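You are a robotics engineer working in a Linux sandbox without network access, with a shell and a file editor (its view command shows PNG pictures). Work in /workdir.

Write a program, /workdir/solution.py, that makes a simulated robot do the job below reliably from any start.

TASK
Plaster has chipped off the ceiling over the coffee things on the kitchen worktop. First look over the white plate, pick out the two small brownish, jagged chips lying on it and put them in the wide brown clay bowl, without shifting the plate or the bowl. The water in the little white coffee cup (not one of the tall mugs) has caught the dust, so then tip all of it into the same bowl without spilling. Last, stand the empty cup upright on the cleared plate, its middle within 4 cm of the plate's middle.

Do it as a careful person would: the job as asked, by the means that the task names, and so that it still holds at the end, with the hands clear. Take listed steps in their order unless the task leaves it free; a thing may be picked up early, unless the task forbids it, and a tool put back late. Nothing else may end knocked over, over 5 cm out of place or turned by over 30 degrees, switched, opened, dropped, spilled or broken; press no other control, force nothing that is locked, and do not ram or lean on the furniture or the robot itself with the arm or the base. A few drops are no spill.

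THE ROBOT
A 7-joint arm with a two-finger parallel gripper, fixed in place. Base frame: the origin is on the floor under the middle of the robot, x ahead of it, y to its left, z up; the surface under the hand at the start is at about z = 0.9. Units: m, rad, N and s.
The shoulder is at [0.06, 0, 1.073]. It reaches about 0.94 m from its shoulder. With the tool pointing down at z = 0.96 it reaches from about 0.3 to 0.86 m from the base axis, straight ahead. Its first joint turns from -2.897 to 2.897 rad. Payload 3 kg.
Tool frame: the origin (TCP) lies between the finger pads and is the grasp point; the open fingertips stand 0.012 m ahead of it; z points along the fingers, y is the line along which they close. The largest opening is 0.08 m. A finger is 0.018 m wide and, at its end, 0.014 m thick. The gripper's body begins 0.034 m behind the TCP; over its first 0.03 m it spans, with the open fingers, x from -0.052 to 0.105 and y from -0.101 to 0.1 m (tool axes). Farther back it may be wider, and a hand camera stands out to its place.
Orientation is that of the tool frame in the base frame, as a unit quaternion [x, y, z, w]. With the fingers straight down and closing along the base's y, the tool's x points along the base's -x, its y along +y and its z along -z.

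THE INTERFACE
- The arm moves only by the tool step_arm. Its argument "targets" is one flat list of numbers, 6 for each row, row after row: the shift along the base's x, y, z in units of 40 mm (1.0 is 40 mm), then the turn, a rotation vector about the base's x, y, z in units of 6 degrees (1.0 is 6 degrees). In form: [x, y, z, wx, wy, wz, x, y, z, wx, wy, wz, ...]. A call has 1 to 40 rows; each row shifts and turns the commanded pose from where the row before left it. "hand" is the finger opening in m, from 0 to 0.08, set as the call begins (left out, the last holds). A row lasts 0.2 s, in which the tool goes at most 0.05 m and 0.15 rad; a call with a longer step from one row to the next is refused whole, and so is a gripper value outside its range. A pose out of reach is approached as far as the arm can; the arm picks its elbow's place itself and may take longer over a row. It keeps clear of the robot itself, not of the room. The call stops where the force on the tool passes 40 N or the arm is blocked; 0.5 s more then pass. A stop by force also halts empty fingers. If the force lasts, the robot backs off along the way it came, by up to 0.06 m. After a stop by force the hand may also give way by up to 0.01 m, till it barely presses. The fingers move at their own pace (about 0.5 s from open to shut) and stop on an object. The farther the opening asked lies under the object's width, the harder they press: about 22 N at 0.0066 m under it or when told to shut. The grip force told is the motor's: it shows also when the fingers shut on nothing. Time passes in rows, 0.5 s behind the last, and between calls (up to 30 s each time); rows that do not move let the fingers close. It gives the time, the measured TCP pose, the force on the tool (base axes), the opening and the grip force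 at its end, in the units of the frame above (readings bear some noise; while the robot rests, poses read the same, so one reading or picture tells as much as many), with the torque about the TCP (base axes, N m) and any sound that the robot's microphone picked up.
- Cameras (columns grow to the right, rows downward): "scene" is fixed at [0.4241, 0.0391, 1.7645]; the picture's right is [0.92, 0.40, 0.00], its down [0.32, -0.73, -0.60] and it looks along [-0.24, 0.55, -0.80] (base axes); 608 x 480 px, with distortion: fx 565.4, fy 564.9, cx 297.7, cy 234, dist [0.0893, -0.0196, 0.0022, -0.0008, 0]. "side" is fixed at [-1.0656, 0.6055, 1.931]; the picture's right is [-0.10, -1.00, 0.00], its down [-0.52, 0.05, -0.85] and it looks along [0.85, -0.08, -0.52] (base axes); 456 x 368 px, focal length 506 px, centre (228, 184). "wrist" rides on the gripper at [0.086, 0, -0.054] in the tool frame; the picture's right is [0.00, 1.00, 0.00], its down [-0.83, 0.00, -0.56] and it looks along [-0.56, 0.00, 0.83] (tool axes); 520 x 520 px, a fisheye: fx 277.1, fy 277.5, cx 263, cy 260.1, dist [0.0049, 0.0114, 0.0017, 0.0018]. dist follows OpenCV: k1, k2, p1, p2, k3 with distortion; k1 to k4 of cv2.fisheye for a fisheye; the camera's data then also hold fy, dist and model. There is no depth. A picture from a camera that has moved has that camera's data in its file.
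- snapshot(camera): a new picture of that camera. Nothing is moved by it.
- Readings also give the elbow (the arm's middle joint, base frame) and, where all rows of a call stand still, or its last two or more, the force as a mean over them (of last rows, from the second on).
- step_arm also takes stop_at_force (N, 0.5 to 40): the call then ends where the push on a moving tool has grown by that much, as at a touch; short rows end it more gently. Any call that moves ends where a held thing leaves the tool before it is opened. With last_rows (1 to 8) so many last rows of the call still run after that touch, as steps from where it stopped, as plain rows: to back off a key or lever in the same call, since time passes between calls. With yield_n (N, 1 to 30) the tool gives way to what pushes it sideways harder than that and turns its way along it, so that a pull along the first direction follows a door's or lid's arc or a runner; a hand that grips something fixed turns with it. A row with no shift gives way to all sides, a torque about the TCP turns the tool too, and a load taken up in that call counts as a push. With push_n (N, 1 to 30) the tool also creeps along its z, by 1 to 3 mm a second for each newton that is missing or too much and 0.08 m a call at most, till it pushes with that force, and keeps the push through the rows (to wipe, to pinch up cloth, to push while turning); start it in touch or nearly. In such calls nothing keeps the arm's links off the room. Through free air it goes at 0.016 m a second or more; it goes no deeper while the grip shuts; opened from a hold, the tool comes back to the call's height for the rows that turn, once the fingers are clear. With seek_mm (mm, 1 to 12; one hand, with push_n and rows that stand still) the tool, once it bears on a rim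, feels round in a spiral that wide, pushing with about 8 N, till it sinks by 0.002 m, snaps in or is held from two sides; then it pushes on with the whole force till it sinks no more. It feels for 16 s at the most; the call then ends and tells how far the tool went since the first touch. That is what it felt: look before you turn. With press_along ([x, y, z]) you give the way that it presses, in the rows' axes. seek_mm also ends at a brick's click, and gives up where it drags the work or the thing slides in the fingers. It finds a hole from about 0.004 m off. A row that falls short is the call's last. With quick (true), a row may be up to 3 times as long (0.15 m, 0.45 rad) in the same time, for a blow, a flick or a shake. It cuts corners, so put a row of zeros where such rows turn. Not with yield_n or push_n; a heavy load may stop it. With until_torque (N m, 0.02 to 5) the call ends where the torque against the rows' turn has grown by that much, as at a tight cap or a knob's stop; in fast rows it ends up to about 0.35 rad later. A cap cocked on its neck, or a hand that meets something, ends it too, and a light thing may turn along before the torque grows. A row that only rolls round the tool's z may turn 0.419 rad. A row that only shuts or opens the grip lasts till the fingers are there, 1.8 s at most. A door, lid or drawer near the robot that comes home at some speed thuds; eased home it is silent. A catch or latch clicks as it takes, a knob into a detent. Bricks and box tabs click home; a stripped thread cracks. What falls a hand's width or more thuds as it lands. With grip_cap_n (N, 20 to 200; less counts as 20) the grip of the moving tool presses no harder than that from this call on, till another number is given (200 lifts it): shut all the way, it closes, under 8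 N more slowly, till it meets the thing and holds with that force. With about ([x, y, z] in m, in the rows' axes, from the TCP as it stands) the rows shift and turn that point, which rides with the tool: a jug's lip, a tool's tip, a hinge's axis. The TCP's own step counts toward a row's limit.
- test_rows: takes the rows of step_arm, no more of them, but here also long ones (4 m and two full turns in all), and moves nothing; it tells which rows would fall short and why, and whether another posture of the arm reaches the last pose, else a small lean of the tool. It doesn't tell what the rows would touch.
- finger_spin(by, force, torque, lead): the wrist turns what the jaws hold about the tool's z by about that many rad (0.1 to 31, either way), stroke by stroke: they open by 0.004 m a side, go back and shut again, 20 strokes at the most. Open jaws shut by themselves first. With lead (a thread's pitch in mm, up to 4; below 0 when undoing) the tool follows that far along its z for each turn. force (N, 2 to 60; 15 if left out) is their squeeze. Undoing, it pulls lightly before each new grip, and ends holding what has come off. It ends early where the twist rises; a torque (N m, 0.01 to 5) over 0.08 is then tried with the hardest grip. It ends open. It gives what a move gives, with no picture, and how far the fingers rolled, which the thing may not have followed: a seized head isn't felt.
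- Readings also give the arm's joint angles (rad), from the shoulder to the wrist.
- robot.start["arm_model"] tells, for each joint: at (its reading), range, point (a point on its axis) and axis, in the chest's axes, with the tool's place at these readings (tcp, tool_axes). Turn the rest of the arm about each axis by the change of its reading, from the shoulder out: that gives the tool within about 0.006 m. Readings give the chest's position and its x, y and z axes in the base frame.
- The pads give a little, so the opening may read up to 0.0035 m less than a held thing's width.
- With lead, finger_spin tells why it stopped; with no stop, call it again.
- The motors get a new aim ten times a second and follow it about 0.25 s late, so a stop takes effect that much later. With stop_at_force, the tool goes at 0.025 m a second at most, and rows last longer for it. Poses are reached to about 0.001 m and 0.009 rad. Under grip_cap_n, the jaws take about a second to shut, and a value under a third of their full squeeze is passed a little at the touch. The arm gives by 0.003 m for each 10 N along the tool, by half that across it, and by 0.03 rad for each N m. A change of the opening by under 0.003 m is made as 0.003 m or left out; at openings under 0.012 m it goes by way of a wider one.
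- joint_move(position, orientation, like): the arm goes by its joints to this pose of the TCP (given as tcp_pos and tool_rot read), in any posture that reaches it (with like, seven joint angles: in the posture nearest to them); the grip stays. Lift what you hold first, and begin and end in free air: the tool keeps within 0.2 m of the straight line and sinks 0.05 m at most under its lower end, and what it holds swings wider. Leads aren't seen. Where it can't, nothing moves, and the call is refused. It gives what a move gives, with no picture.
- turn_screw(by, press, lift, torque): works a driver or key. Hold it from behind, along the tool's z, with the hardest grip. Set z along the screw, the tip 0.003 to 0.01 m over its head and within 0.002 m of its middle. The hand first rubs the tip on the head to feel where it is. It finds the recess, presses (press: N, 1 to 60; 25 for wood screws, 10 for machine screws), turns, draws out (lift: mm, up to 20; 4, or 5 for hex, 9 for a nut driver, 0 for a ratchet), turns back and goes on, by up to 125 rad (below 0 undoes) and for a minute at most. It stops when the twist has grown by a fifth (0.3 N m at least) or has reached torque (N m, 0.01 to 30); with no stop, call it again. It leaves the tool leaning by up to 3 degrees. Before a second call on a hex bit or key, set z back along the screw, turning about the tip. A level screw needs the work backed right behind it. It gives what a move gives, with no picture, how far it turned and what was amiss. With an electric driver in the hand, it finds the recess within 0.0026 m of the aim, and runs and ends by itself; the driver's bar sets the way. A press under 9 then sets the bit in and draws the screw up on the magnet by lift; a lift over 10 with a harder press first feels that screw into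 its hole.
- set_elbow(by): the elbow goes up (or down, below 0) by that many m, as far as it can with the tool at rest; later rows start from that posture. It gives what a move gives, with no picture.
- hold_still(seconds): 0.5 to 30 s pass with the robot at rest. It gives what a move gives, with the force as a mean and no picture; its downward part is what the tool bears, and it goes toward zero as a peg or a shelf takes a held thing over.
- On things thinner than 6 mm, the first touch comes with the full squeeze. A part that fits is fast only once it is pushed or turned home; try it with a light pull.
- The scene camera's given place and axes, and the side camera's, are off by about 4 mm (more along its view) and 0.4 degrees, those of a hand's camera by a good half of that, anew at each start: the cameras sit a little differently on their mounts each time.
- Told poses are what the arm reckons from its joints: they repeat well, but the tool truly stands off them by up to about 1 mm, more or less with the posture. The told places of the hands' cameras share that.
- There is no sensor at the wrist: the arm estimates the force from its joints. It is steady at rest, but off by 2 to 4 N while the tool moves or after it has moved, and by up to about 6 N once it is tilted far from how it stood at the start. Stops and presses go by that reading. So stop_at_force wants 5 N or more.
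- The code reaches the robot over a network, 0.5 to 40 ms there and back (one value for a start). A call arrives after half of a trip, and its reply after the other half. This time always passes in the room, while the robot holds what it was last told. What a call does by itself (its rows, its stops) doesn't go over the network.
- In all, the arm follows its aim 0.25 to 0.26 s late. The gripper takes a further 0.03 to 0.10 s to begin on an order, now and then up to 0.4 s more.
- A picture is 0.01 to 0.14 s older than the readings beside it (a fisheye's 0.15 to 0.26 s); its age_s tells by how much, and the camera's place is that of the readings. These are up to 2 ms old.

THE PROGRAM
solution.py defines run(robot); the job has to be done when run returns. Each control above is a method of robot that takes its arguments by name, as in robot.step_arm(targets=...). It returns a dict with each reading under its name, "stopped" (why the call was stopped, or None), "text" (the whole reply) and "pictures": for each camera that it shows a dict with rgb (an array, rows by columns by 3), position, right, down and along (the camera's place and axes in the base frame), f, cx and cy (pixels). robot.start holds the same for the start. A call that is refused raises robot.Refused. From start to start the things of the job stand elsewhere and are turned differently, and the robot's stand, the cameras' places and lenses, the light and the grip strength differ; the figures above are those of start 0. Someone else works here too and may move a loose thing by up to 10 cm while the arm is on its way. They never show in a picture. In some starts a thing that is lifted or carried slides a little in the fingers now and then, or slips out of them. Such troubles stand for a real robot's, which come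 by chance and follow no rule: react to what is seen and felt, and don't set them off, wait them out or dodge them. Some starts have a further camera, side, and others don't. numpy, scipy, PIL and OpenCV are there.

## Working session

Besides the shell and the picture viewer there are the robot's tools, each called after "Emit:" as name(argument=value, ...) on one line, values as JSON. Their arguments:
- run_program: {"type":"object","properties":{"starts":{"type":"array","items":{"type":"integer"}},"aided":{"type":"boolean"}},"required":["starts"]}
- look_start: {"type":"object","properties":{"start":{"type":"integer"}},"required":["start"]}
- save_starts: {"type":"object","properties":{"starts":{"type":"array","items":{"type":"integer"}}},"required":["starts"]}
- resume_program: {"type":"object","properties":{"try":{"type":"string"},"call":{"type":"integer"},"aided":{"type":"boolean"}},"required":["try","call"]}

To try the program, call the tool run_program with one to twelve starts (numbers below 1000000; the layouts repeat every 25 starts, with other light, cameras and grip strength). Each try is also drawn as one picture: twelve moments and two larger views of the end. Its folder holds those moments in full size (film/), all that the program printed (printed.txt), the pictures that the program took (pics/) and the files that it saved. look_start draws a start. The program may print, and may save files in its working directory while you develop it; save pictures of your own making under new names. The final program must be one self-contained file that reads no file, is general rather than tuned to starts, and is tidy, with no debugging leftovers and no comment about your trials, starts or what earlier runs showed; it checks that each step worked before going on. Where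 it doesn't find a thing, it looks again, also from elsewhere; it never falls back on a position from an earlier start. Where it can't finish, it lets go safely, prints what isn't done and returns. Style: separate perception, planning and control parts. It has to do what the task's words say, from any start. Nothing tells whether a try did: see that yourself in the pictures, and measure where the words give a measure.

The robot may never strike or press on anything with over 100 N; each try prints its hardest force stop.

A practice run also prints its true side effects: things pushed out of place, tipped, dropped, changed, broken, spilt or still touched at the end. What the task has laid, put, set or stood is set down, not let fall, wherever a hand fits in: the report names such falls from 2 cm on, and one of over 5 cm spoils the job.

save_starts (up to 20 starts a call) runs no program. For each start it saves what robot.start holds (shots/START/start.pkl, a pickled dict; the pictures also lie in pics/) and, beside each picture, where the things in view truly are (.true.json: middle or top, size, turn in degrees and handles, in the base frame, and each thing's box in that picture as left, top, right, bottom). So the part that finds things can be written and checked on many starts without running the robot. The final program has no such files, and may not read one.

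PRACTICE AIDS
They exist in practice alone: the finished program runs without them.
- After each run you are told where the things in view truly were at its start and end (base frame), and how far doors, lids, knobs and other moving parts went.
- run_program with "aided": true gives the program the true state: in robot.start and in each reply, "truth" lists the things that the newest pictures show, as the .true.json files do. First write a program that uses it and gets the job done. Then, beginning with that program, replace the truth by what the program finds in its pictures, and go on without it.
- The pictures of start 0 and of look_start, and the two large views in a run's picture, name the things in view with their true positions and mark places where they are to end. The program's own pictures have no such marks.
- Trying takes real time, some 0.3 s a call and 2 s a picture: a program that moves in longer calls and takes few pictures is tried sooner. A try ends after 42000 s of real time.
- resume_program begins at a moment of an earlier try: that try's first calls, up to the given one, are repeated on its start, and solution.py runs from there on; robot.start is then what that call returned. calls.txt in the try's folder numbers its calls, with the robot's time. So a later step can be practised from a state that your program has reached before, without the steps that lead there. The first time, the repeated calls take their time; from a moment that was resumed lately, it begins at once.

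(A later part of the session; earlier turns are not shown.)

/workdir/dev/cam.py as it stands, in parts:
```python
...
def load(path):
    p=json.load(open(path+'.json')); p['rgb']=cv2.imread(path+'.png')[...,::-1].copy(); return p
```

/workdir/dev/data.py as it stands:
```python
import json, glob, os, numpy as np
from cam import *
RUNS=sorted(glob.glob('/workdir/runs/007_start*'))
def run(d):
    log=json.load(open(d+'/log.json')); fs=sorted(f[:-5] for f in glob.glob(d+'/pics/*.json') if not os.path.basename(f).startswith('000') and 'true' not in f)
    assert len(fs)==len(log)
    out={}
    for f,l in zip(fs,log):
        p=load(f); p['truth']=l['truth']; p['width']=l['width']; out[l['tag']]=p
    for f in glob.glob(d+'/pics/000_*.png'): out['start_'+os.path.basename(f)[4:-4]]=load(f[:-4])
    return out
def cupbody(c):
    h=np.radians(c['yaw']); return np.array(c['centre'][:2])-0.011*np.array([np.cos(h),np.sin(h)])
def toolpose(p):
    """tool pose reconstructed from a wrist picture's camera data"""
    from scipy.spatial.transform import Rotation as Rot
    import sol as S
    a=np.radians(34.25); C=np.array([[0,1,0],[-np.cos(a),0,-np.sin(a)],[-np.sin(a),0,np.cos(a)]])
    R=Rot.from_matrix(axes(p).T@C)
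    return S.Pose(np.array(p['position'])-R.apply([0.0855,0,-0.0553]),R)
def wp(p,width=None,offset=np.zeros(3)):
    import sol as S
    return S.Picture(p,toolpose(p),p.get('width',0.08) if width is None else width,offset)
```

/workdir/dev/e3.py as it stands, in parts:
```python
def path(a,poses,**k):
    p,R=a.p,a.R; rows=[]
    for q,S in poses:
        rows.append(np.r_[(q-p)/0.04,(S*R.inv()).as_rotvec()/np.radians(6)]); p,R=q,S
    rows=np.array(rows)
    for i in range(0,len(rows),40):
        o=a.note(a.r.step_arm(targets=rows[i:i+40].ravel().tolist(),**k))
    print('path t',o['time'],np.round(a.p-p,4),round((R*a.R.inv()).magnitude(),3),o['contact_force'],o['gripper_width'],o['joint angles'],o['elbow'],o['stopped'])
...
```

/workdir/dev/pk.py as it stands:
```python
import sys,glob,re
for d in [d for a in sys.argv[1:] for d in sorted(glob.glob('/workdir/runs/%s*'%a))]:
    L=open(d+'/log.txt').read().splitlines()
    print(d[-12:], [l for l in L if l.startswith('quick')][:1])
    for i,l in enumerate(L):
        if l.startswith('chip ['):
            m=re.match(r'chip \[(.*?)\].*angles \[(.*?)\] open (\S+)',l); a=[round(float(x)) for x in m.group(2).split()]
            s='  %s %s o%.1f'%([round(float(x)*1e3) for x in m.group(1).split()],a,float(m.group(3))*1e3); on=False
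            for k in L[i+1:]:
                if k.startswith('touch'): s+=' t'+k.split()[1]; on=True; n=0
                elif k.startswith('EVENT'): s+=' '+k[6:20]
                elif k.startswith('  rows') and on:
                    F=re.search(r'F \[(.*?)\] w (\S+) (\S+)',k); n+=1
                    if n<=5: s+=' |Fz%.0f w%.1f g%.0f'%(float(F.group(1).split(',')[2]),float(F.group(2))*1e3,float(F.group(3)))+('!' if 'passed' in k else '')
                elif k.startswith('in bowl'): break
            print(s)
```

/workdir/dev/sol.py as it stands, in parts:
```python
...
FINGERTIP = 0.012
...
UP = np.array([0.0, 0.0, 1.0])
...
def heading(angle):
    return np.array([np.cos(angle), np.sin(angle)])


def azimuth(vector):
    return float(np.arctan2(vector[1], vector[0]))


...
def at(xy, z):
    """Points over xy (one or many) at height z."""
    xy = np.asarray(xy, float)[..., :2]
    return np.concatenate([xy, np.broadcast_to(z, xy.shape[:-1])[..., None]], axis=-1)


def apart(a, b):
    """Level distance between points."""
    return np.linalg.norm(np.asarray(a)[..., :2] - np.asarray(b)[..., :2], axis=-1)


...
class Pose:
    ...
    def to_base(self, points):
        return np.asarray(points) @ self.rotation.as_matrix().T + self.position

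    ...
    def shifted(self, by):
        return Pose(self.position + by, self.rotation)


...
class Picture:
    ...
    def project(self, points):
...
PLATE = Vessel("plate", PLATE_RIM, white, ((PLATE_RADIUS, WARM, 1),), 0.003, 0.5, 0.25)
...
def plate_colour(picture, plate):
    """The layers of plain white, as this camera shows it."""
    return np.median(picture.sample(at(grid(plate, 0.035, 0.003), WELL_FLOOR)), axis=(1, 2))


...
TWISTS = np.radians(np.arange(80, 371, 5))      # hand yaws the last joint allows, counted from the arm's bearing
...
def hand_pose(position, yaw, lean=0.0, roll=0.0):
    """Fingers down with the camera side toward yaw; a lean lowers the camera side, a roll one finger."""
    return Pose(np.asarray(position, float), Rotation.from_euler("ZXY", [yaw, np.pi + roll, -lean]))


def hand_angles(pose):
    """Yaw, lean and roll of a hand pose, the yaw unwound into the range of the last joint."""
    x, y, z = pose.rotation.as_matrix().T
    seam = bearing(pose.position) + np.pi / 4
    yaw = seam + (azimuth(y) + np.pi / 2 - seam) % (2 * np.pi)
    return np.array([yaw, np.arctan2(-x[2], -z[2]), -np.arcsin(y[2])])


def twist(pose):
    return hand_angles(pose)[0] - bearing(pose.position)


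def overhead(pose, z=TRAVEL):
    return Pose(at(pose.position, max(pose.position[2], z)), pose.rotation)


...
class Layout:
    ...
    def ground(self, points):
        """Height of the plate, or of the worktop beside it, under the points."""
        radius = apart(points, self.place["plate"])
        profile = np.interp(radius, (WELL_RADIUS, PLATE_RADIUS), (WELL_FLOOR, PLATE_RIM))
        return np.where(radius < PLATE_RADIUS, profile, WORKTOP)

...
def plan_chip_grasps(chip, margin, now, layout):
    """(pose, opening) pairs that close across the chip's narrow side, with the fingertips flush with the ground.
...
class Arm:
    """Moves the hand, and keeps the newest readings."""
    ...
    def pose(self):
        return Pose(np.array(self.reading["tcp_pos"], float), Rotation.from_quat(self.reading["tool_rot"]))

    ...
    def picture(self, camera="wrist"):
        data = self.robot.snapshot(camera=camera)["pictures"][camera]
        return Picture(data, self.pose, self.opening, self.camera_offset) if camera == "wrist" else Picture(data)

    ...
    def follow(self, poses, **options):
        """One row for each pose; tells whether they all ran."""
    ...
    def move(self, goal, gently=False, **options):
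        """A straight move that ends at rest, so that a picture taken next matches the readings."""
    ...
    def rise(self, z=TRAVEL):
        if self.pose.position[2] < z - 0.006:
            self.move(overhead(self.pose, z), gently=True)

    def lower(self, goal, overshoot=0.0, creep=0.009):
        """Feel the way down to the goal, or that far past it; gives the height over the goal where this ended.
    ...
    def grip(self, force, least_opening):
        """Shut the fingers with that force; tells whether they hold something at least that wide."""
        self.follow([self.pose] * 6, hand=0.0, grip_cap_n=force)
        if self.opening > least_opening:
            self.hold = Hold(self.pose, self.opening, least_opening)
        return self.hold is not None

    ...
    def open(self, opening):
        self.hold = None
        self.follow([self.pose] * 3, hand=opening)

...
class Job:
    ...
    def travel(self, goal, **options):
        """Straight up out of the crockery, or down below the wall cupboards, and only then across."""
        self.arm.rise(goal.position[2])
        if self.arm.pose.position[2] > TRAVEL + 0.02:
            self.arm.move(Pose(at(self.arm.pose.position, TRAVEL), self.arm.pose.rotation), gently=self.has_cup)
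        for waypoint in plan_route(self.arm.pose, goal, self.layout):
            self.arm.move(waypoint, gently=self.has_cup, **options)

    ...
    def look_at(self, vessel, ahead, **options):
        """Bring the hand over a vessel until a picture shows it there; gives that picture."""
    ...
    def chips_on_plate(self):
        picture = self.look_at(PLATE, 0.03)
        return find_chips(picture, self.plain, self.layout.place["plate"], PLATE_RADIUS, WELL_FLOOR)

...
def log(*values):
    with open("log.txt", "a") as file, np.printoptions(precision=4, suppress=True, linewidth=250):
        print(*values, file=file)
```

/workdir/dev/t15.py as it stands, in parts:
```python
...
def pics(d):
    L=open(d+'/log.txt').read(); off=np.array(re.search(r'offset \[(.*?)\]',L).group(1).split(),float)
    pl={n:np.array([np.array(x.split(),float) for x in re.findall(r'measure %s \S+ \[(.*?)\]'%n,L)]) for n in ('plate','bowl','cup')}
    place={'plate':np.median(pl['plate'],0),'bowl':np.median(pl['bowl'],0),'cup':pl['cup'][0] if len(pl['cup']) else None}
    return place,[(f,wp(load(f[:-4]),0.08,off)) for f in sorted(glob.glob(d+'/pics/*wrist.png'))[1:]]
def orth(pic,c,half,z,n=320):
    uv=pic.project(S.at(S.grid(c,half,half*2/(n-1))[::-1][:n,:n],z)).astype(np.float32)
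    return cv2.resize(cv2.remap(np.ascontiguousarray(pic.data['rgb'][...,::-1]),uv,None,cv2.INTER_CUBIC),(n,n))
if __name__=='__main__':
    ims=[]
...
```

```bash
cd /workdir; sed -n '/quick/,/water/p' runs/057_start613/log.txt | cut -c1-175 | sed 's/ q \[.*//' ; ls runs/057_start613/pics | grep wrist.png | tr '\n' ' '
```

```text
quick False 2.8999999999999986
  rows 3 [0.2331, 0.4784, 1.041] err [0. 0. 0.] F [0.5, 0.3, -0.1] w 0.0801 0.1
  rows 11 [0.4982, 0.5037, 1.0295] err [-0.3 -0.5 -0.5] F [2.4, -0.4, 0.4] w 0.0801 0.1
measure bowl 0.53 [0.4851 0.5034] 0.0973 0.88
  rows 11 [0.2432, 0.4856, 1.0309] err [0.5 0.  0.9] F [1.6, 0.6, -0.6] w 0.0801 0.0
measure plate 0.85 [0.2118 0.4804] 0.095 1.0
in bowl 0 on plate [array([0.1835, 0.4589]), array([0.2453, 0.4994])]
chip [0.1835 0.4589] twist 125.04668926710703 angles [199.9406  -0.      -0.    ] open 0.02388921889683925 z 0.9200000000000002 gap 0.03699999999999992
  rows 5 [0.1835, 0.4585, 1.0302] err [-0.2  0.2  0.2] F [-0.2, -0.1, 1.3] w 0.0265 0.0
  rows 5 [0.1832, 0.458, 0.9594] err [-0.5 -0.3 -0.6] F [-0.4, 0.7, 1.5] w 0.0237 0.1
  rows 20 [0.1845, 0.4581, 0.9203] err [ 0.8 -0.2  4.3] F [0.3, 1.1, 1.6] w 0.0237 0.0
touch 0.3
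  rows 6 [0.1845, 0.4579, 0.9202] err [ 0.  -0.2 -0.1] F [0.2, 1.3, 0.7] w 0.0148 16.7
  rows 8 [0.1842, 0.4579, 1.0062] err [-0.3  0.   0.2] F [-0.3, 0.1, -0.5] w 0.0148 17.5
release [0.4851 0.5034 0.931 ] [199.8179  -0.      -0.    ]
  rows 13 [0.4849, 0.5041, 1.006] err [-0.2  0.7  0. ] F [-1.2, 0.7, 1.7] w 0.0148 17.0
measure bowl 0.39 [0.4843 0.5025] 0.0972 0.76
  rows 28 [0.4858, 0.5034, 0.9363] err [ 0.7 -0.   5.3] F [-0.8, 0.1, 0.5] w 0.0148 17.1
  rows 2 [0.4856, 0.5031, 0.9401] err [-0.2 -0.3 -0.2] F [2.2, 0.6, -1.1] w 0.0148 16.5
  rows 11 [0.4849, 0.5036, 0.9307] err [-0.2  0.2 -0.3] F [0.7, -0.1, 0.8] w 0.0148 16.7
  rows 3 [0.4849, 0.5036, 0.9308] err [0.  0.  0.1] F [0.7, -0.2, 0.7] w 0.0299 0.0
  rows 9 [0.4847, 0.5033, 1.0303] err [-0.2 -0.3  0.3] F [1.6, 1.0, -0.4] w 0.0299 0.1
  rows 3 [0.4989, 0.5077, 1.0294] err [ 0.5  0.2 -0.6] F [0.1, 1.2, 0.7] w 0.0299 0.1
measure bowl 0.47 [0.4849 0.5025] 0.0973 0.82
  rows 11 [0.2397, 0.4921, 1.0301] err [0.2 0.2 0.1] F [2.1, 1.0, 1.4] w 0.0299 0.1
measure plate 0.87 [0.2115 0.4807] 0.095 1.0
in bowl 1 on plate [array([0.245 , 0.4993])]
chip [0.245  0.4993] twist 130.01299945829206 angles [199.6688  -0.      -0.    ] open 0.02116245856890969 z 0.92 gap 0.03699999999999999
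  rows 3 [0.2443, 0.4987, 1.0304] err [-0.8 -0.4  0.4] F [-0.5, 1.5, -0.6] w 0.0229 0.1
  rows 5 [0.2453, 0.4994, 0.9597] err [ 0.2  0.3 -0.3] F [-0.4, -0.1, 1.5] w 0.0229 0.0
  rows 20 [0.2451, 0.4992, 0.9206] err [0.  0.1 4.6] F [-0.5, -0.6, 1.8] w 0.0229 0.1
touch 0.6
  rows 6 [0.2461, 0.5, 0.9238] err [1.  0.8 3.2] F [2.0, 1.3, 6.5] w 0.0042 18.8
  rows 8 [0.2454, 0.4995, 1.0023] err [-0.7 -0.5 -3.7] F [-0.6, -1.9, -0.2] w 0.0042 18.3
release [0.5029 0.4845 0.931 ] [197.5686   0.      -0.    ]
  rows 11 [0.5029, 0.4838, 1.0059] err [-0.  -0.7 -0.1] F [0.6, 0.4, 0.0] w 0.0042 18.0
measure bowl 0.45 [0.4846 0.5018] 0.0967 0.78
  rows 28 [0.5025, 0.4841, 0.9312] err [-0.4 -0.4  0.2] F [2.0, -1.0, 1.8] w 0.0042 18.6
  rows 3 [0.5025, 0.4841, 0.9312] err [0. 0. 0.] F [2.1, -0.9, 1.9] w 0.0302 0.1
  rows 9 [0.5025, 0.4842, 1.0298] err [ 0.   0.1 -0.2] F [0.7, 0.8, -1.1] w 0.0302 0.1
  rows 3 [0.4988, 0.5072, 1.0296] err [ 0.1  0.3 -0.4] F [-0.2, -0.5, 1.3] w 0.0302 0.0
measure bowl 0.47 [0.4852 0.5026] 0.0974 0.8
  rows 11 [0.2403, 0.4896, 1.0301] err [ 0.2 -0.1  0.1] F [1.3, -0.7, 2.7] w 0.0302 0.0
measure plate 0.87 [0.2121 0.4812] 0.0951 1.0
in bowl 1 on plate []
  rows 10 [0.3487, 0.4923, 1.03] err [0.1 0.4 0. ] F [0.3, 0.5, -0.1] w 0.0801 0.0
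  rows 21 [0.3487, 0.4923, 1.0308] err [0.1 0.4 0.8] F [1.4, -1.3, 1.0] w 0.0801 0.0
  rows 21 [0.3492, 0.4922, 1.0303] err [0.6 0.3 0.3] F [0.6, -0.5, 1.3] w 0.0801 0.1
  rows 36 [0.2123, 0.4811, 1.0296] err [ 0.2 -0.1 -0.4] F [-0.1, -0.4, -1.0] w 0.0801 0.0
  rows 21 [0.2117, 0.4811, 1.0292] err [-0.4 -0.1 -0.8] F [2.2, 0.0, 0.3] w 0.0801 0.0
  rows 21 [0.2118, 0.481, 1.0304] err [-0.3 -0.2  0.4] F [1.3, 1.9, -0.9] w 0.0801 0.0
  rows 24 [0.3406, 0.4765, 1.0312] err [0.5 0.2 1. ] F [0.9, 1.8, -0.3] w 0.0801 0.0
  rows 22 [0.4595, 0.4722, 1.0291] err [ 0.2  0.2 -0.9] F [1.3, 0.3, -1.2] w 0.0801 0.1
  rows 21 [0.4595, 0.4722, 1.0304] err [0.2 0.2 0.4] F [2.8, 1.9, -1.2] w 0.0801 0.0
  rows 21 [0.4592, 0.4722, 1.0306] err [-0.1  0.2  0.6] F [0.6, 0.8, -0.8] w 0.0801 0.0
  rows 19 [-0.01, 0.6221, 1.0298] err [ 0.8 -0.1 -0.2] F [1.4, 0.4, 2.2] w 0.0801 0.1
measure cup 0.7 [0.0399 0.5889] 0.0308 0.99
tint -0.209
water True off plate 0.20312445051380532
000_wrist.png 004_wrist.png 006_wrist.png 008_wrist.png 011_wrist.png 013_wrist.png 019_wrist.png 022_wrist.png 028_wrist.png 031_wrist.png 034_wrist.png 041_wrist.png 050_wrist.png 052_wrist.png 056_wrist.png 063_wrist.png 069_wrist.png 072_wrist.png 074_wrist.png 077_wrist.png 079_wrist.png 082_wrist.png 084_wrist.png 087_wrist.png 091_wrist.png 093_wrist.png 096_wrist.png 098_wrist.png 102_wrist.png 108_wrist.png 140_wrist.png 147_wrist.png 150_wrist.png 156_wrist.png 158_wrist.png 
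```

```bash
cd /workdir/dev; cat > t23.py <<'E'
from t15 import *
place,P=pics('../runs/057_start613'); P={f[-13:-10]:p for f,p in P}
ims=[orth(P['056'],np.array([0.245,0.4993]),0.025,0.9115,400), cv2.resize(P['063'].data['rgb'][150:400,140:390,::-1],(400,400),interpolation=cv2.INTER_CUBIC), orth(P['050'],place['bowl'],0.05,0.91,400),orth(P['069'],place['bowl'],0.05,0.91,400)]
cv2.imwrite('../v/a.png',np.hstack([np.clip(i*1.5,0,255).astype(np.uint8) for i in ims]))
E
python3 t23.py
```

```text
(no output)
```

View /workdir/v/a.png

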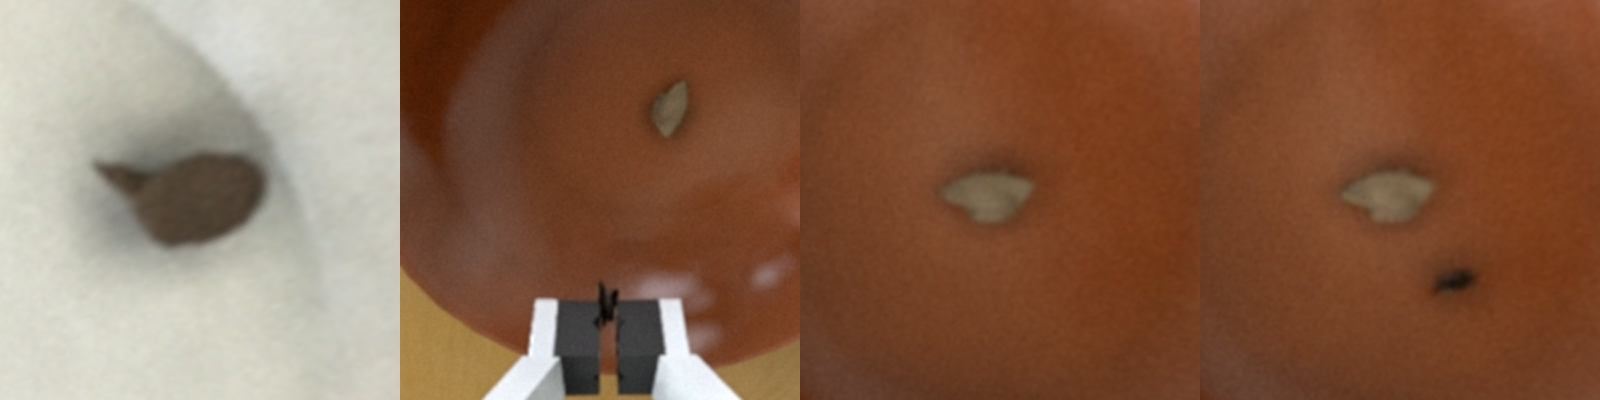

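```bash
cd /workdir; cp solution.py old/solution_057.py; grep -n "offset" runs/057_start613/log.txt runs/057_start611/log.txt; sed -n 26,36p runs/057_start613/calls.txt; python3 - <<'E'
import json,glob
for s in (13,24,0):
    f=sorted(glob.glob(f'/workdir/shots/{s}/**/*scene.true.json',recursive=True)+glob.glob(f'/workdir/shots/{s}/*scene.true.json'))
    d=json.load(open(f[0]))
    d=d if isinstance(d,list) else d.get('things',d)
    for t in d:
        if 'flake' in str(t) or 'chip' in str(t): print(s,t)
E
cat > dev/p14.py <<'E'

def run(robot):
    arm = Arm(robot)
    for c, yaws in (((0.2452, 0.4994), (160, 185, 200, 215, 245, 290, 335, 360, 380, 395)), ((0.1835, 0.4589), (380, 290, 200))):
        for y in yaws:
            y = np.radians(y)
            p = hand_pose(at(np.array(c) - 0.045 * heading(y), 0.962), y, np.radians(38))
            arm.move(p, hand=0.08)
            arm.picture()
            log('view', np.degrees(y), arm.pose.to_base([0.086, 0, -0.054]))
E
python3 - <<'E'
import sys; sys.path.insert(0,'/workdir/dev')
import sol as S, numpy as np
from itertools import product
p=S.hand_pose([0,0,0.962],0,np.radians(38))
print(p.to_base([0.086,0,-0.054]), p.to_base([c for b in S.HAND_BOXES for c in product(*b.T)])[:,2].min())
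E
```

```text
runs/057_start613/log.txt:15:offset [ 0.0001 -0.0018  0.0016]
runs/057_start611/log.txt:15:offset [ 0.0005 -0.0036  0.0044]
26 41.1 s snapshot
27 43.0 s step_arm
28 44.6 s step_arm
29 44.6 s snapshot
30 49.0 s step_arm
31 51.1 s step_arm
32 53.2 s step_arm
33 56.4 s step_arm
34 56.4 s snapshot
35 62.0 s step_arm
36 62.9 s step_arm
13 {'name': 'plaster flake', 'centre': [0.179, 0.461, 0.91], 'size': [0.031, 0.018, 0.007], 'yaw': 0.0, 'tilt': 14, 'foot_top_z': [0.903, 0.918], 'box': [280, 328, 289, 342]}
13 {'name': 'plaster flake', 'centre': [0.24, 0.5, 0.91], 'size': [0.031, 0.016, 0.007], 'yaw': 1.0, 'tilt': 15, 'foot_top_z': [0.902, 0.917], 'box': [262, 297, 271, 307]}
24 {'name': 'plaster flake', 'centre': [0.559, 0.234, 0.91], 'size': [0.031, 0.018, 0.007], 'yaw': -45.0, 'tilt': 14, 'foot_top_z': [0.903, 0.918], 'box': [238, 316, 244, 326]}
24 {'name': 'plaster flake', 'centre': [0.629, 0.219, 0.91], 'size': [0.031, 0.016, 0.007], 'yaw': -44.0, 'tilt': 15, 'foot_top_z': [0.902, 0.917], 'box': [226, 294, 233, 300]}
0 {'name': 'plaster flake', 'centre': [0.179, 0.511, 0.91], 'size': [0.031, 0.018, 0.007], 'yaw': 0.0, 'tilt': 14, 'foot_top_z': [0.903, 0.918], 'box': [268, 283, 281, 289]}
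0 {'name': 'plaster flake', 'centre': [0.24, 0.55, 0.91], 'size': [0.031, 0.016, 0.007], 'yaw': 1.0, 'tilt': 15, 'foot_top_z': [0.902, 0.917], 'box': [311, 275, 322, 283]}
[ 1.01014644e-01 -1.27293538e-18  9.51605694e-01] 0.9288759752350747
```

```bash
cd /workdir; cat > dev/p14.py <<'E'

def run(robot):
    arm = Arm(robot)
    for c, yaws in (((0.2452, 0.4994), (155, 180, 200, 225, 270, 315, 345, 365, 385, 405)), ((0.1835, 0.4589), (385, 360, 290, 225, 200, 180))):
        for y in yaws:
            y = np.radians(y)
            p = hand_pose(at(np.array(c) - 0.015 * heading(y), 0.957), y, np.radians(38))
            arm.move(p, hand=0.08)
            arm.picture()
            log('view', np.degrees(y), arm.pose.to_base([0.086, 0, -0.054]))
E
cat dev/sol.py dev/p14.py > solution.py
```

```text
(no output)
```

Emit:
resume_program(try="057_start613", call=26, aided=true)

```text
start 613: the program crashed; ended at 58 s after 14 calls; force stops 0; side effects: none; picture: runs/058_start613/film.png
truly, at the start (base frame, m): plaster flake middle [0.179, 0.461, 0.91], turned 0.0 degrees; clay bowl middle [0.485, 0.503, 0.931], turned 161.0 degrees; plaster flake middle [0.24, 0.5, 0.91], turned 1.0 degrees; coffee cup middle [0.031, 0.585, 0.926], turned -155.0 degrees; side plate middle [0.21, 0.48, 0.908], turned 0.0 degrees; cream pot middle [0.025, 0.765, 0.933], turned 0.0 degrees; cleaning cloth middle [-0.14, 0.529, 0.905], its own corners [[-0.184, 0.475, 0.903], [-0.179, 0.473, 0.905], [-0.177, 0.474, 0.906], [-0.182, 0.477, 0.909]], 27% lying open; mug middle [0.175, 0.831, 0.947], turned 80.0 degrees; mug middle [0.069, 0.853, 0.947], turned 170.0 degrees
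truly, at the end (base frame, m): plaster flake middle [0.179, 0.461, 0.91], turned 0.0 degrees; clay bowl middle [0.485, 0.503, 0.931], turned 161.0 degrees; plaster flake middle [0.24, 0.5, 0.91], turned 1.0 degrees; coffee cup middle [0.031, 0.585, 0.926], turned -155.0 degrees; side plate middle [0.21, 0.48, 0.908], turned 0.0 degrees; mug middle [0.346, 0.758, 0.947], turned 10.0 degrees; programme dial middle [0.04, 0.362, 0.763], turned to 0.0 degrees (shut 0.0, open 300.0); mug middle [0.175, 0.831, 0.947], turned 80.0 degrees; cream pot middle [0.025, 0.765, 0.933], turned 0.0 degrees; mug middle [0.275, 0.849, 0.947], turned -20.0 degrees; storage crock middle [0.455, 0.78, 0.985], turned 0.0 degrees; crock lid middle [0.455, 0.78, 1.086], turned 0.0 degrees; mug middle [0.069, 0.853, 0.947], turned 170.0 degrees; cleaning cloth middle [-0.14, 0.529, 0.905], its own corners [[-0.184, 0.475, 0.903], [-0.179, 0.473, 0.905], [-0.177, 0.474, 0.906], [-0.182, 0.477, 0.909]], 27% lying open; spin speed dial middle [-0.06, 0.362, 0.755], turned to 60.0 degrees (shut 0.0, open 120.0); oven timer dial middle [0.456, 0.23, 0.785], turned to -0.0 degrees (shut 0.0, open 270.0)
truly, parts that move: programme dial turns from 0 (shut) to 300 (open) degrees: 0 at the start, 0 to 0 on the way, 0 at the end; spin speed dial turns from 0 (shut) to 120 (open) degrees: 60 at the start, 60 to 60 on the way, 60 at the end; oven timer dial turns from 0 (shut) to 270 (open) degrees: -0 at the start, -0 to -0 on the way, -0 at the end
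Traceback (most recent call last):
  File "solution.py", line 1132, in run
    arm.move(p, hand=0.08)
    ~~~~~~~~^^^^^^^^^^^^^^
  File "solution.py", line 708, in move
    raise Trouble("the arm doesn't get where it has to go")
<run_path>.Trouble: the arm doesn't get where it has to go
```

```bash
cd /workdir; cat runs/058_start613/log.txt | cut -c1-260; ls runs/058_start613/pics | grep png
```

```text
  rows 13 [0.2584, 0.4932, 0.9566] err [-0.4  0.1 -0.4] F [1.6, 0.3, -0.3] w 0.0801 0.1 q [2.307, 0.346, -0.981, 2.175, -0.443, 0.963, 2.059] el [0.0099, 0.157, 1.3551] 
view 155.0 [0.1668 0.5358 0.9464]
  rows 8 [0.2597, 0.4998, 0.9572] err [-0.5  0.4  0.2] F [1.0, -0.2, -0.6] w 0.0801 0.1 q [2.334, 0.206, -1.03, 2.325, -0.771, 0.691, 1.932] el [0.038, 0.126, 1.374] 
view 180.0 [0.1586 0.5    0.9473]
  rows 7 [0.2601, 0.5045, 0.9571] err [ 0.8 -0.   0.1] F [3.3, 0.2, 0.1] w 0.0801 0.2 q [2.306, 0.134, -1.072, 2.403, -1.063, 0.456, 1.845] el [0.0588, 0.109, 1.3811] 
view 200.0 [0.1652 0.4701 0.9459]
  rows 8 [0.2558, 0.5099, 0.9572] err [-0.  -0.1  0.2] F [1.7, 1.1, -0.3] w 0.0801 0.0 q [2.225, 0.155, -1.122, 2.431, -1.292, 0.084, 1.632] el [0.0679, 0.112, 1.3798] 
view 225.0 [0.1843 0.4384 0.9475]
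  rows 12 [0.245, 0.5139, 0.9574] err [-0.2 -0.5  0.4] F [0.3, -1.1, 2.3] w 0.0801 0.0 q [1.681, 0.323, -0.785, 2.276, -1.578, -0.565, 1.183] el [0.101, 0.1608, 1.354] 
view 270.0 [0.2448 0.4129 0.9466]
  rows 12 [0.2378, 0.5109, 0.9561] err [ 3.2  0.9 -0.9] F [-0.3, 0.1, 0.9] w 0.0801 0.0 q [0.265, 0.613, 0.86, 1.855, -2.866, -0.572, 1.778] el [0.262, 0.1191, 1.3011] 
  rows 5 [0.2367, 0.5109, 0.9551] err [ 2.1  0.9 -1.9] F [1.6, 0.5, 0.3] w 0.0801 0.0 q [0.267, 0.616, 0.86, 1.854, -2.866, -0.574, 1.772] el [0.2621, 0.12, 1.2999] 
  rows 5 [0.2349, 0.5104, 0.9539] err [ 0.3  0.4 -3.1] F [1.1, 1.2, 0.9] w 0.0801 0.1 q [0.257, 0.625, 0.871, 1.861, -2.866, -0.569, 1.749] el [0.2638, 0.1189, 1.2981] 
  rows 5 [0.2334, 0.5098, 0.9528] err [-1.2 -0.2 -4.2] F [-0.1, 1.4, 2.1] w 0.0801 0.1 q [0.26, 0.63, 0.873, 1.857, -2.873, -0.578, 1.733] el [0.265, 0.1202, 1.2969] 
032_wrist.png
034_wrist.png
037_wrist.png
039_wrist.png
041_wrist.png
044_wrist.png
```

```bash
cd /workdir/dev; cat > t24.py <<'E'
import sys,glob,cv2,numpy as np
import sol as S
from cam import *
from data import wp
def crop(pic,c,half=0.02,n=480):
    c=np.array(c); a=c-pic.position; a/=np.linalg.norm(a); r=np.cross(a,[0,0,1]); r/=np.linalg.norm(r); d=np.cross(a,r)
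    t=np.linspace(-half,half,n); P=c+t[None,:,None]*r+t[n//6:-n//6,None,None]*d
    im=cv2.remap(np.ascontiguousarray(pic.data['rgb'][...,::-1]),pic.project(P).astype(np.float32),None,cv2.INTER_CUBIC)
    im=np.clip(im*1.25,0,255).astype(np.uint8)
    cv2.putText(im,'from %d el %d'%(np.degrees(S.azimuth(-a))%360,np.degrees(np.arcsin(-a[2]))),(5,15),0,.5,(255,0,0),1)
    return im
if __name__=='__main__':
    ims=[]
    for f in sorted(glob.glob('../runs/'+sys.argv[1]+'/pics/*wrist.png'))[int(sys.argv[2]):]:
        p=wp(load(f[:-4]),0.08,np.array([0.0001,-0.0018,0.0016]))
        c=min(([0.2445,0.4994,0.911],[0.183,0.4589,0.911]),key=lambda c:S.apart(c,p.tool.position))
        ims.append(crop(p,c))
    while len(ims)%3: ims.append(ims[0]*0)
    cv2.imwrite('../v/a.png',np.vstack([np.hstack(ims[i:i+3]) for i in range(0,len(ims),3)]))
E
python3 t24.py 058_start613 0
```

```text
(no output)
```

View /workdir/v/a.png

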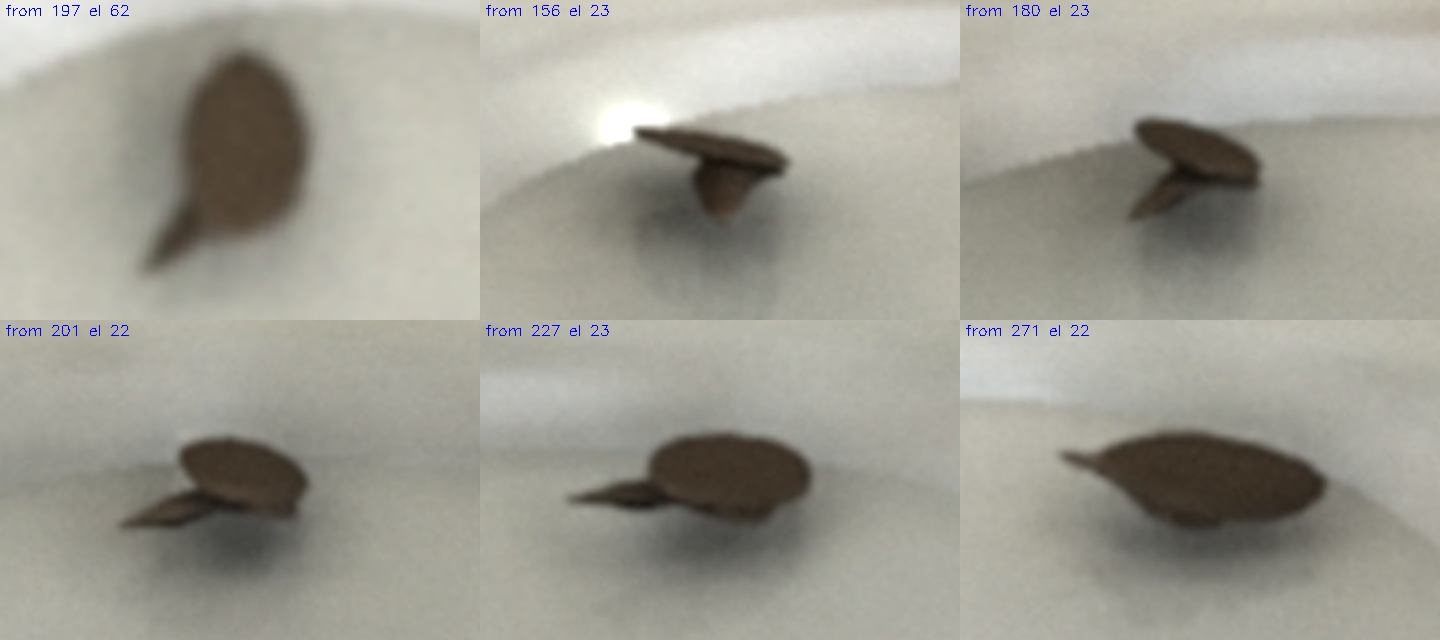

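```bash
cd /workdir
ls dev/*.py | tr '\n' ' '; grep -n "push_n\|preload" dev/p*.py old/* | cut -c1-200 | head; cat dev/p11.py; ls runs | sed 's/_start.*//' | uniq -c | tr '\n' ' '
```

```text
dev/base.py dev/bowls.py dev/cam.py dev/crops.py dev/cups.py dev/data.py dev/e1.py dev/e2.py dev/e3.py dev/e4.py dev/ed.py dev/kin.py dev/mont.py dev/p1.py dev/p10.py dev/p11.py dev/p12.py dev/p13.py dev/p14.py dev/p2.py dev/p3.py dev/p4.py dev/p5.py dev/p6.py dev/p7.py dev/p8.py dev/p9.py dev/p_common.py dev/picks.py dev/pk.py dev/seq.py dev/sol.py dev/sum.py dev/summ.py dev/t1.py dev/t14.py dev/t15.py dev/t16.py dev/t17.py dev/t18.py dev/t19.py dev/t2.py dev/t20.py dev/t21.py dev/t22.py dev/t23.py dev/t24.py dev/t3.py dev/t4.py dev/t5.py dev/t6.py dev/t7.py dev/t8.py dev/t9.py dev/p4.py:10:        arm.follow([arm.pose] * 4, push_n=n); a = state(arm)
dev/p4.py:11:        arm.reading = arm.robot.step_arm(targets=[0] * 30, hand=0.0, grip_cap_n=20, push_n=n); return a + ' ' + state(arm)

def run(robot):
    job, arm = setup(robot); plate = job.layout.place['plate']; out = []
    arm.try_jaws(20); arm.quick_jaws &= STAGED
    for trial in range(COUNT):
        arm.rise(); pic = job.look_at(PLATE, 0.03)
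        chips = sorted(find_chips(pic, job.plain, job.layout.place['plate'], 0.09, WELL_FLOOR), key=lambda c: pic.sample(at(c.centre, 0.91)[None, None])[LIGHT][0, 0])
        if len(chips) != 2: out.append(f'n={len(chips)}')
        if len(chips) != 2: break
        dark = trial % 6 != 1
        chip = chips[0] if dark else chips[-1]
        try:
            ok = job.pick_chip(chip, 0.012)
        except Slipped:
            out.append('S'); continue
        out.append(('d' if dark else 't') + (f'{arm.opening * 1000:.0f}' if ok else 'X'))
        if ok:
            back = hand_pose(at(plate + np.array([0.026, 0.016] if dark else [-0.03, -0.02]), 0.924), np.pi + 0.28)
            try:
                arm.move(back.shifted(0.02 * UP)); arm.lower(back)
            except Slipped:
                out.append('S')
            arm.open(0.03)
    print(*out)
      1 003       1 004       1 005       1 006      12 007       2 008       1 009       1 010       1 011       1 012       4 013       1 014       3 015       4 016       4 017      12 018       1 019       1 020       1 021       1 022       1 023       1 024       3 025       3 026       1 027       1 028       1 029       8 030       4 031       3 032       1 033       1 034       1 035       1 036       1 037       1 038       1 039       1 040       1 041       1 042       1 043      10 044       1 045       5 046       6 050       5 051       2 052       2 053       2 054       7 055       2 056      12 057       1 058 grep: old/src_v1: Is a directory
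```

```bash
cd /workdir; python3 dev/pk.py 018 | grep -A4 "start40[28]" | cut -c1-150; python3 dev/pk.py 044 | grep -A4 "start523" | cut -c1-150; cat > dev/p15.py <<'E'

def attach(robot, plate, bowl, offset):
    job = Job(robot); arm = job.arm
    job.layout.place.update(plate=np.array(plate), bowl=np.array(bowl)); arm.camera_offset = np.array(offset)
    arm.rise(); pic = job.look_at(PLATE, 0.03); job.plain = plate_colour(pic, job.layout.place['plate'])
    return job, arm

def st(arm):
    return 'z%.1f F%.0f w%.1f g%.0f' % ((arm.pose.position[2] - 0.92) * 1e3, arm.reading['contact_force'][2], arm.opening * 1e3, arm.reading['gripper_force'])

def rake(job, chip):
    arm, layout = job.arm, job.layout; plate = layout.place['plate']
    out = azimuth(chip.centre - plate)
    far = ((chip.outline - plate) @ heading(out)).max() + 0.008
    yaw, side = min(((out, 1), (out + np.pi, -1)), key=lambda o: abs(twist(hand_pose(at(chip.centre, 0), o[0])) - TWISTS.mean()))
    def pose(r):
        p = hand_pose(at(plate + r * heading(out), 0.0), yaw, -side * 0.25)
        p = p.shifted(-p.rotation.apply([-side * 0.009, 0, FINGERTIP]))
        tips = p.to_base(list(product((-0.009, 0.009), (-0.014, 0.014), (FINGERTIP,))))
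        return p.shifted((layout.ground(tips) - tips[:, 2]).max() * UP)
    path = [pose(r) for r in np.arange(far, 0.02, -0.003)]
    job.travel(overhead(path[0]), hand=0.0)
    arm.move(path[0].shifted(0.03 * UP))
    h = arm.lower(path[0], overshoot=0.004)
    a = st(arm)
    ok = arm.follow([p.shifted((h + 0.0003) * UP) for p in path], stop_at_force=6)
    print('rake', round(far * 1e3), 'touch', round(h * 1e3, 1), a, '|', ok, st(arm))
    arm.follow([arm.pose.shifted(at(0.004 * heading(out), 0.003))])
    arm.rise()

def pick(job, chip, pre):
    arm = job.arm
    grasp, opening = plan_chip_grasps(chip, 0.012, arm.pose, job.layout)[0]
    job.travel(overhead(grasp), hand=opening); arm.move(grasp.shifted(0.04 * UP)); arm.picture()
    h = arm.lower(grasp, overshoot=0.004); out = [f'pre{pre}', np.round((chip.centre - job.layout.place['plate']) * 1e3), np.degrees(hand_angles(grasp)).round(), f't{h*1e3:.1f}']
    if pre: arm.follow([arm.pose.shifted(-pre * 0.001 * UP)] * 2); out += [st(arm)]
    ok = arm.grip(20, 0.001); out += ['|', st(arm)]
    if ok:
        try:
            arm.move(grasp.shifted(0.015 * UP), gently=True); arm.follow([arm.pose] * 10); out += ['|', st(arm)]
            arm.lower(grasp.shifted((h + 0.001) * UP))
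        except Slipped:
            out += ['slipped']
    else:
        arm.follow([arm.pose.shifted(0.012 * UP)] * 2)
    arm.open(0.03); print(*out)

def run(robot):
    job, arm = attach(robot, [0.2565, 0.588], [0.4873, 0.5738], [0.0005, -0.0036, 0.0044])
    for pre in (0, 0, 1.5, 1.5, 0, 1.5):
        for _ in range(2):
            chip = job.chips_on_plate()[0]
            if apart(chip.centre, job.layout.place['plate']) < 0.03: break
            rake(job, chip)
        pick(job, chip, pre)
E
cat dev/sol.py dev/p15.py > solution.py
```

```text
018_start402 []
  [231, 508] [196, 0, 0] o24.1 t0.9 |Fz1 w14.4 g20 |Fz1 w14.4 g20 |Fz2 w0.0 g28 chip slipped [ |Fz2 w0.0 g28 |Fz1 w0.0 g27
  [293, 543] [272, 1, 1] o31.8 t1.2 |Fz7 w0.0 g33 chip missed |Fz-1 w31.9 g0 |Fz1 w31.9 g0 |Fz0 w31.9 g0 |Fz1 w31.9 g0
  [293, 546] [237, 1, 0] o33.2 t1.0 |Fz1 w18.6 g19 |Fz1 w18.6 g19 |Fz1 w18.6 g19 |Fz2 w18.6 g19 |Fz2 w29.6 g0
  [300, 553] [201, 1, -1] o23.6 t0.7 |Fz2 w4.9 g22 |Fz-1 w4.9 g22 |Fz1 w4.9 g21 |Fz2 w4.9 g22 |Fz2 w29.6 g0
--
018_start408 []
  [232, 558] [198, 0, 0] o23.6 t0.6 |Fz2 w14.6 g21 |Fz-0 w14.6 g21 |Fz-0 w14.6 g21 |Fz-0 w0.0 g30 chip slipped [ |Fz-1 w0.0 g30
  [294, 598] [199, 0, 0] o21.1 t0.2 |Fz0 w15.3 g17 |Fz-1 w15.3 g17 |Fz-0 w13.3 g18 |Fz1 w13.3 g18 |Fz0 w30.3 g0
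018_start409 []
  [179, 554] [198, -1, 0] o24.5 t0.9 |Fz-1 w14.9 g17 |Fz-1 w14.9 g18 |Fz-2 w14.9 g18 |Fz-0 w14.9 g18 |Fz-0 w29.9 g0
044_start523 ['quick False 4.399999999999999']
  [490, 217] [152, 0, 0] o22.0 t0.9 |Fz5 w11.2 g20 |Fz-0 w0.0 g2 chip slipped [ |Fz-0 w0.0 g2 |Fz0 w0.0 g3 |Fz-1 w0.0 g2
  [488, 221] [177, 0, 0] o21.2 t0.6 |Fz0 w2.8 g40 |Fz0 w3.2 g23 |Fz-0 w2.8 g22 |Fz-0 w2.8 g22 |Fz-0 w29.7 g0
  [418, 232] [148, 0, 0] o23.6 t0.9 |Fz0 w14.3 g21 |Fz-1 w14.3 g22 |Fz-1 w14.3 g21 |Fz-0 w14.3 g22 |Fz-0 w30.4 g0
```

Emit:
resume_program(try="057_start611", call=118, aided=true)

```text
start 611: the program ran to its end; ended at 393 s after 97 calls; force stops 1, the hardest at 40 N; side effects: none; picture: runs/059_start611/film.png
truly, at the start (base frame, m): plaster flake middle [0.229, 0.561, 0.91], turned 0.0 degrees; clay bowl middle [0.488, 0.574, 0.931], turned -92.0 degrees; plaster flake middle [0.29, 0.6, 0.91], turned 1.0 degrees; coffee cup middle [0.07, 0.478, 0.926], turned -107.0 degrees; side plate middle [0.26, 0.58, 0.908], turned 0.0 degrees; cleaning cloth middle [-0.09, 0.629, 0.905], its own corners [[-0.134, 0.575, 0.903], [-0.129, 0.573, 0.905], [-0.127, 0.574, 0.906], [-0.132, 0.577, 0.909]], 27% lying open
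truly, at the end (base frame, m): plaster flake middle [0.254, 0.568, 0.91], turned 77.0 degrees; clay bowl middle [0.488, 0.574, 0.931], turned -92.0 degrees; plaster flake middle [0.485, 0.582, 0.908], turned 26.0 degrees; coffee cup middle [0.07, 0.478, 0.926], turned -107.0 degrees; side plate middle [0.259, 0.592, 0.908], turned -8.0 degrees; programme dial middle [0.091, 0.462, 0.763], turned to 0.0 degrees (shut 0.0, open 300.0); mug middle [0.396, 0.858, 0.947], turned 10.0 degrees; spin speed dial middle [-0.01, 0.462, 0.755], turned to 60.0 degrees (shut 0.0, open 120.0); cream pot middle [0.075, 0.865, 0.933], turned 0.0 degrees; mug middle [0.225, 0.931, 0.947], turned 80.0 degrees; cleaning cloth middle [-0.09, 0.629, 0.905], its own corners [[-0.134, 0.575, 0.903], [-0.129, 0.573, 0.905], [-0.127, 0.574, 0.906], [-0.132, 0.577, 0.909]], 27% lying open; mug middle [0.325, 0.949, 0.947], turned -20.0 degrees; mug middle [0.119, 0.953, 0.947], turned 170.0 degrees; storage crock middle [0.505, 0.88, 0.985], turned 0.0 degrees; half load button middle [-0.108, 0.471, 0.757], slid to -0.0 (shut 0.0, open 0.004); crock lid middle [0.505, 0.88, 1.086], turned 0.0 degrees
truly, parts that move: programme dial turns from 0 (shut) to 300 (open) degrees: 0 at the start, 0 to 0 on the way, 0 at the end; spin speed dial turns from 0 (shut) to 120 (open) degrees: 60 at the start, 60 to 60 on the way, 60 at the end; oven timer dial turns from 0 (shut) to 270 (open) degrees: -0 at the start, -0 to -0 on the way, -0 at the end; half load button slides from 0 (shut) to 4 (open) mm: -0 at the start, -0 to -0 on the way, -0 at the end; washer start button slides from 0 (shut) to 4 (open) mm: -0 at the start, -0 to -0 on the way, -0 at the end; washer power button slides from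 0 (shut) to 4 (open) mm: -0 at the start, -0 to -0 on the way, -0 at the end
rake 64 touch 1.1 z5.1 F1 w0.0 g15 | False z4.5 F2 w0.0 g15
rake 64 touch 0.9 z4.9 F0 w0.0 g14 | False z4.2 F1 w0.0 g15
pre0 [-20. -44.] [317.  -2.  -4.] t1.6 | z6.8 F9 w0.0 g16
rake 66 touch 1.1 z5.6 F4 w0.0 g0 | True z2.8 F-0 w0.0 g0
pre0 [ -6. -11.] [337.  -0.  -0.] t0.2 | z0.3 F2 w14.6 g18 | z15.1 F2 w14.6 g18
pre1.5 [ -6. -11.] [322.  -0.  -0.] t0.1 z0.1 F3 w23.8 g0 | z0.0 F6 w14.0 g19 | z13.9 F0 w14.0 g19
pre1.5 [ -5. -15.] [311.  -0.  -0.] t0.2 z0.1 F4 w23.8 g0 | z0.1 F4 w14.8 g18 | z13.6 F1 w14.6 g18
pre0 [ -6. -18.] [291.  -0.  -0.] t0.2 | z0.2 F0 w16.0 g20 | z14.4 F0 w16.0 g20
pre1.5 [ -5. -19.] [291.  -0.   0.] t0.3 z0.2 F6 w23.8 g0 | z0.2 F6 w15.4 g17 | z15.1 F1 w15.4 g17
```

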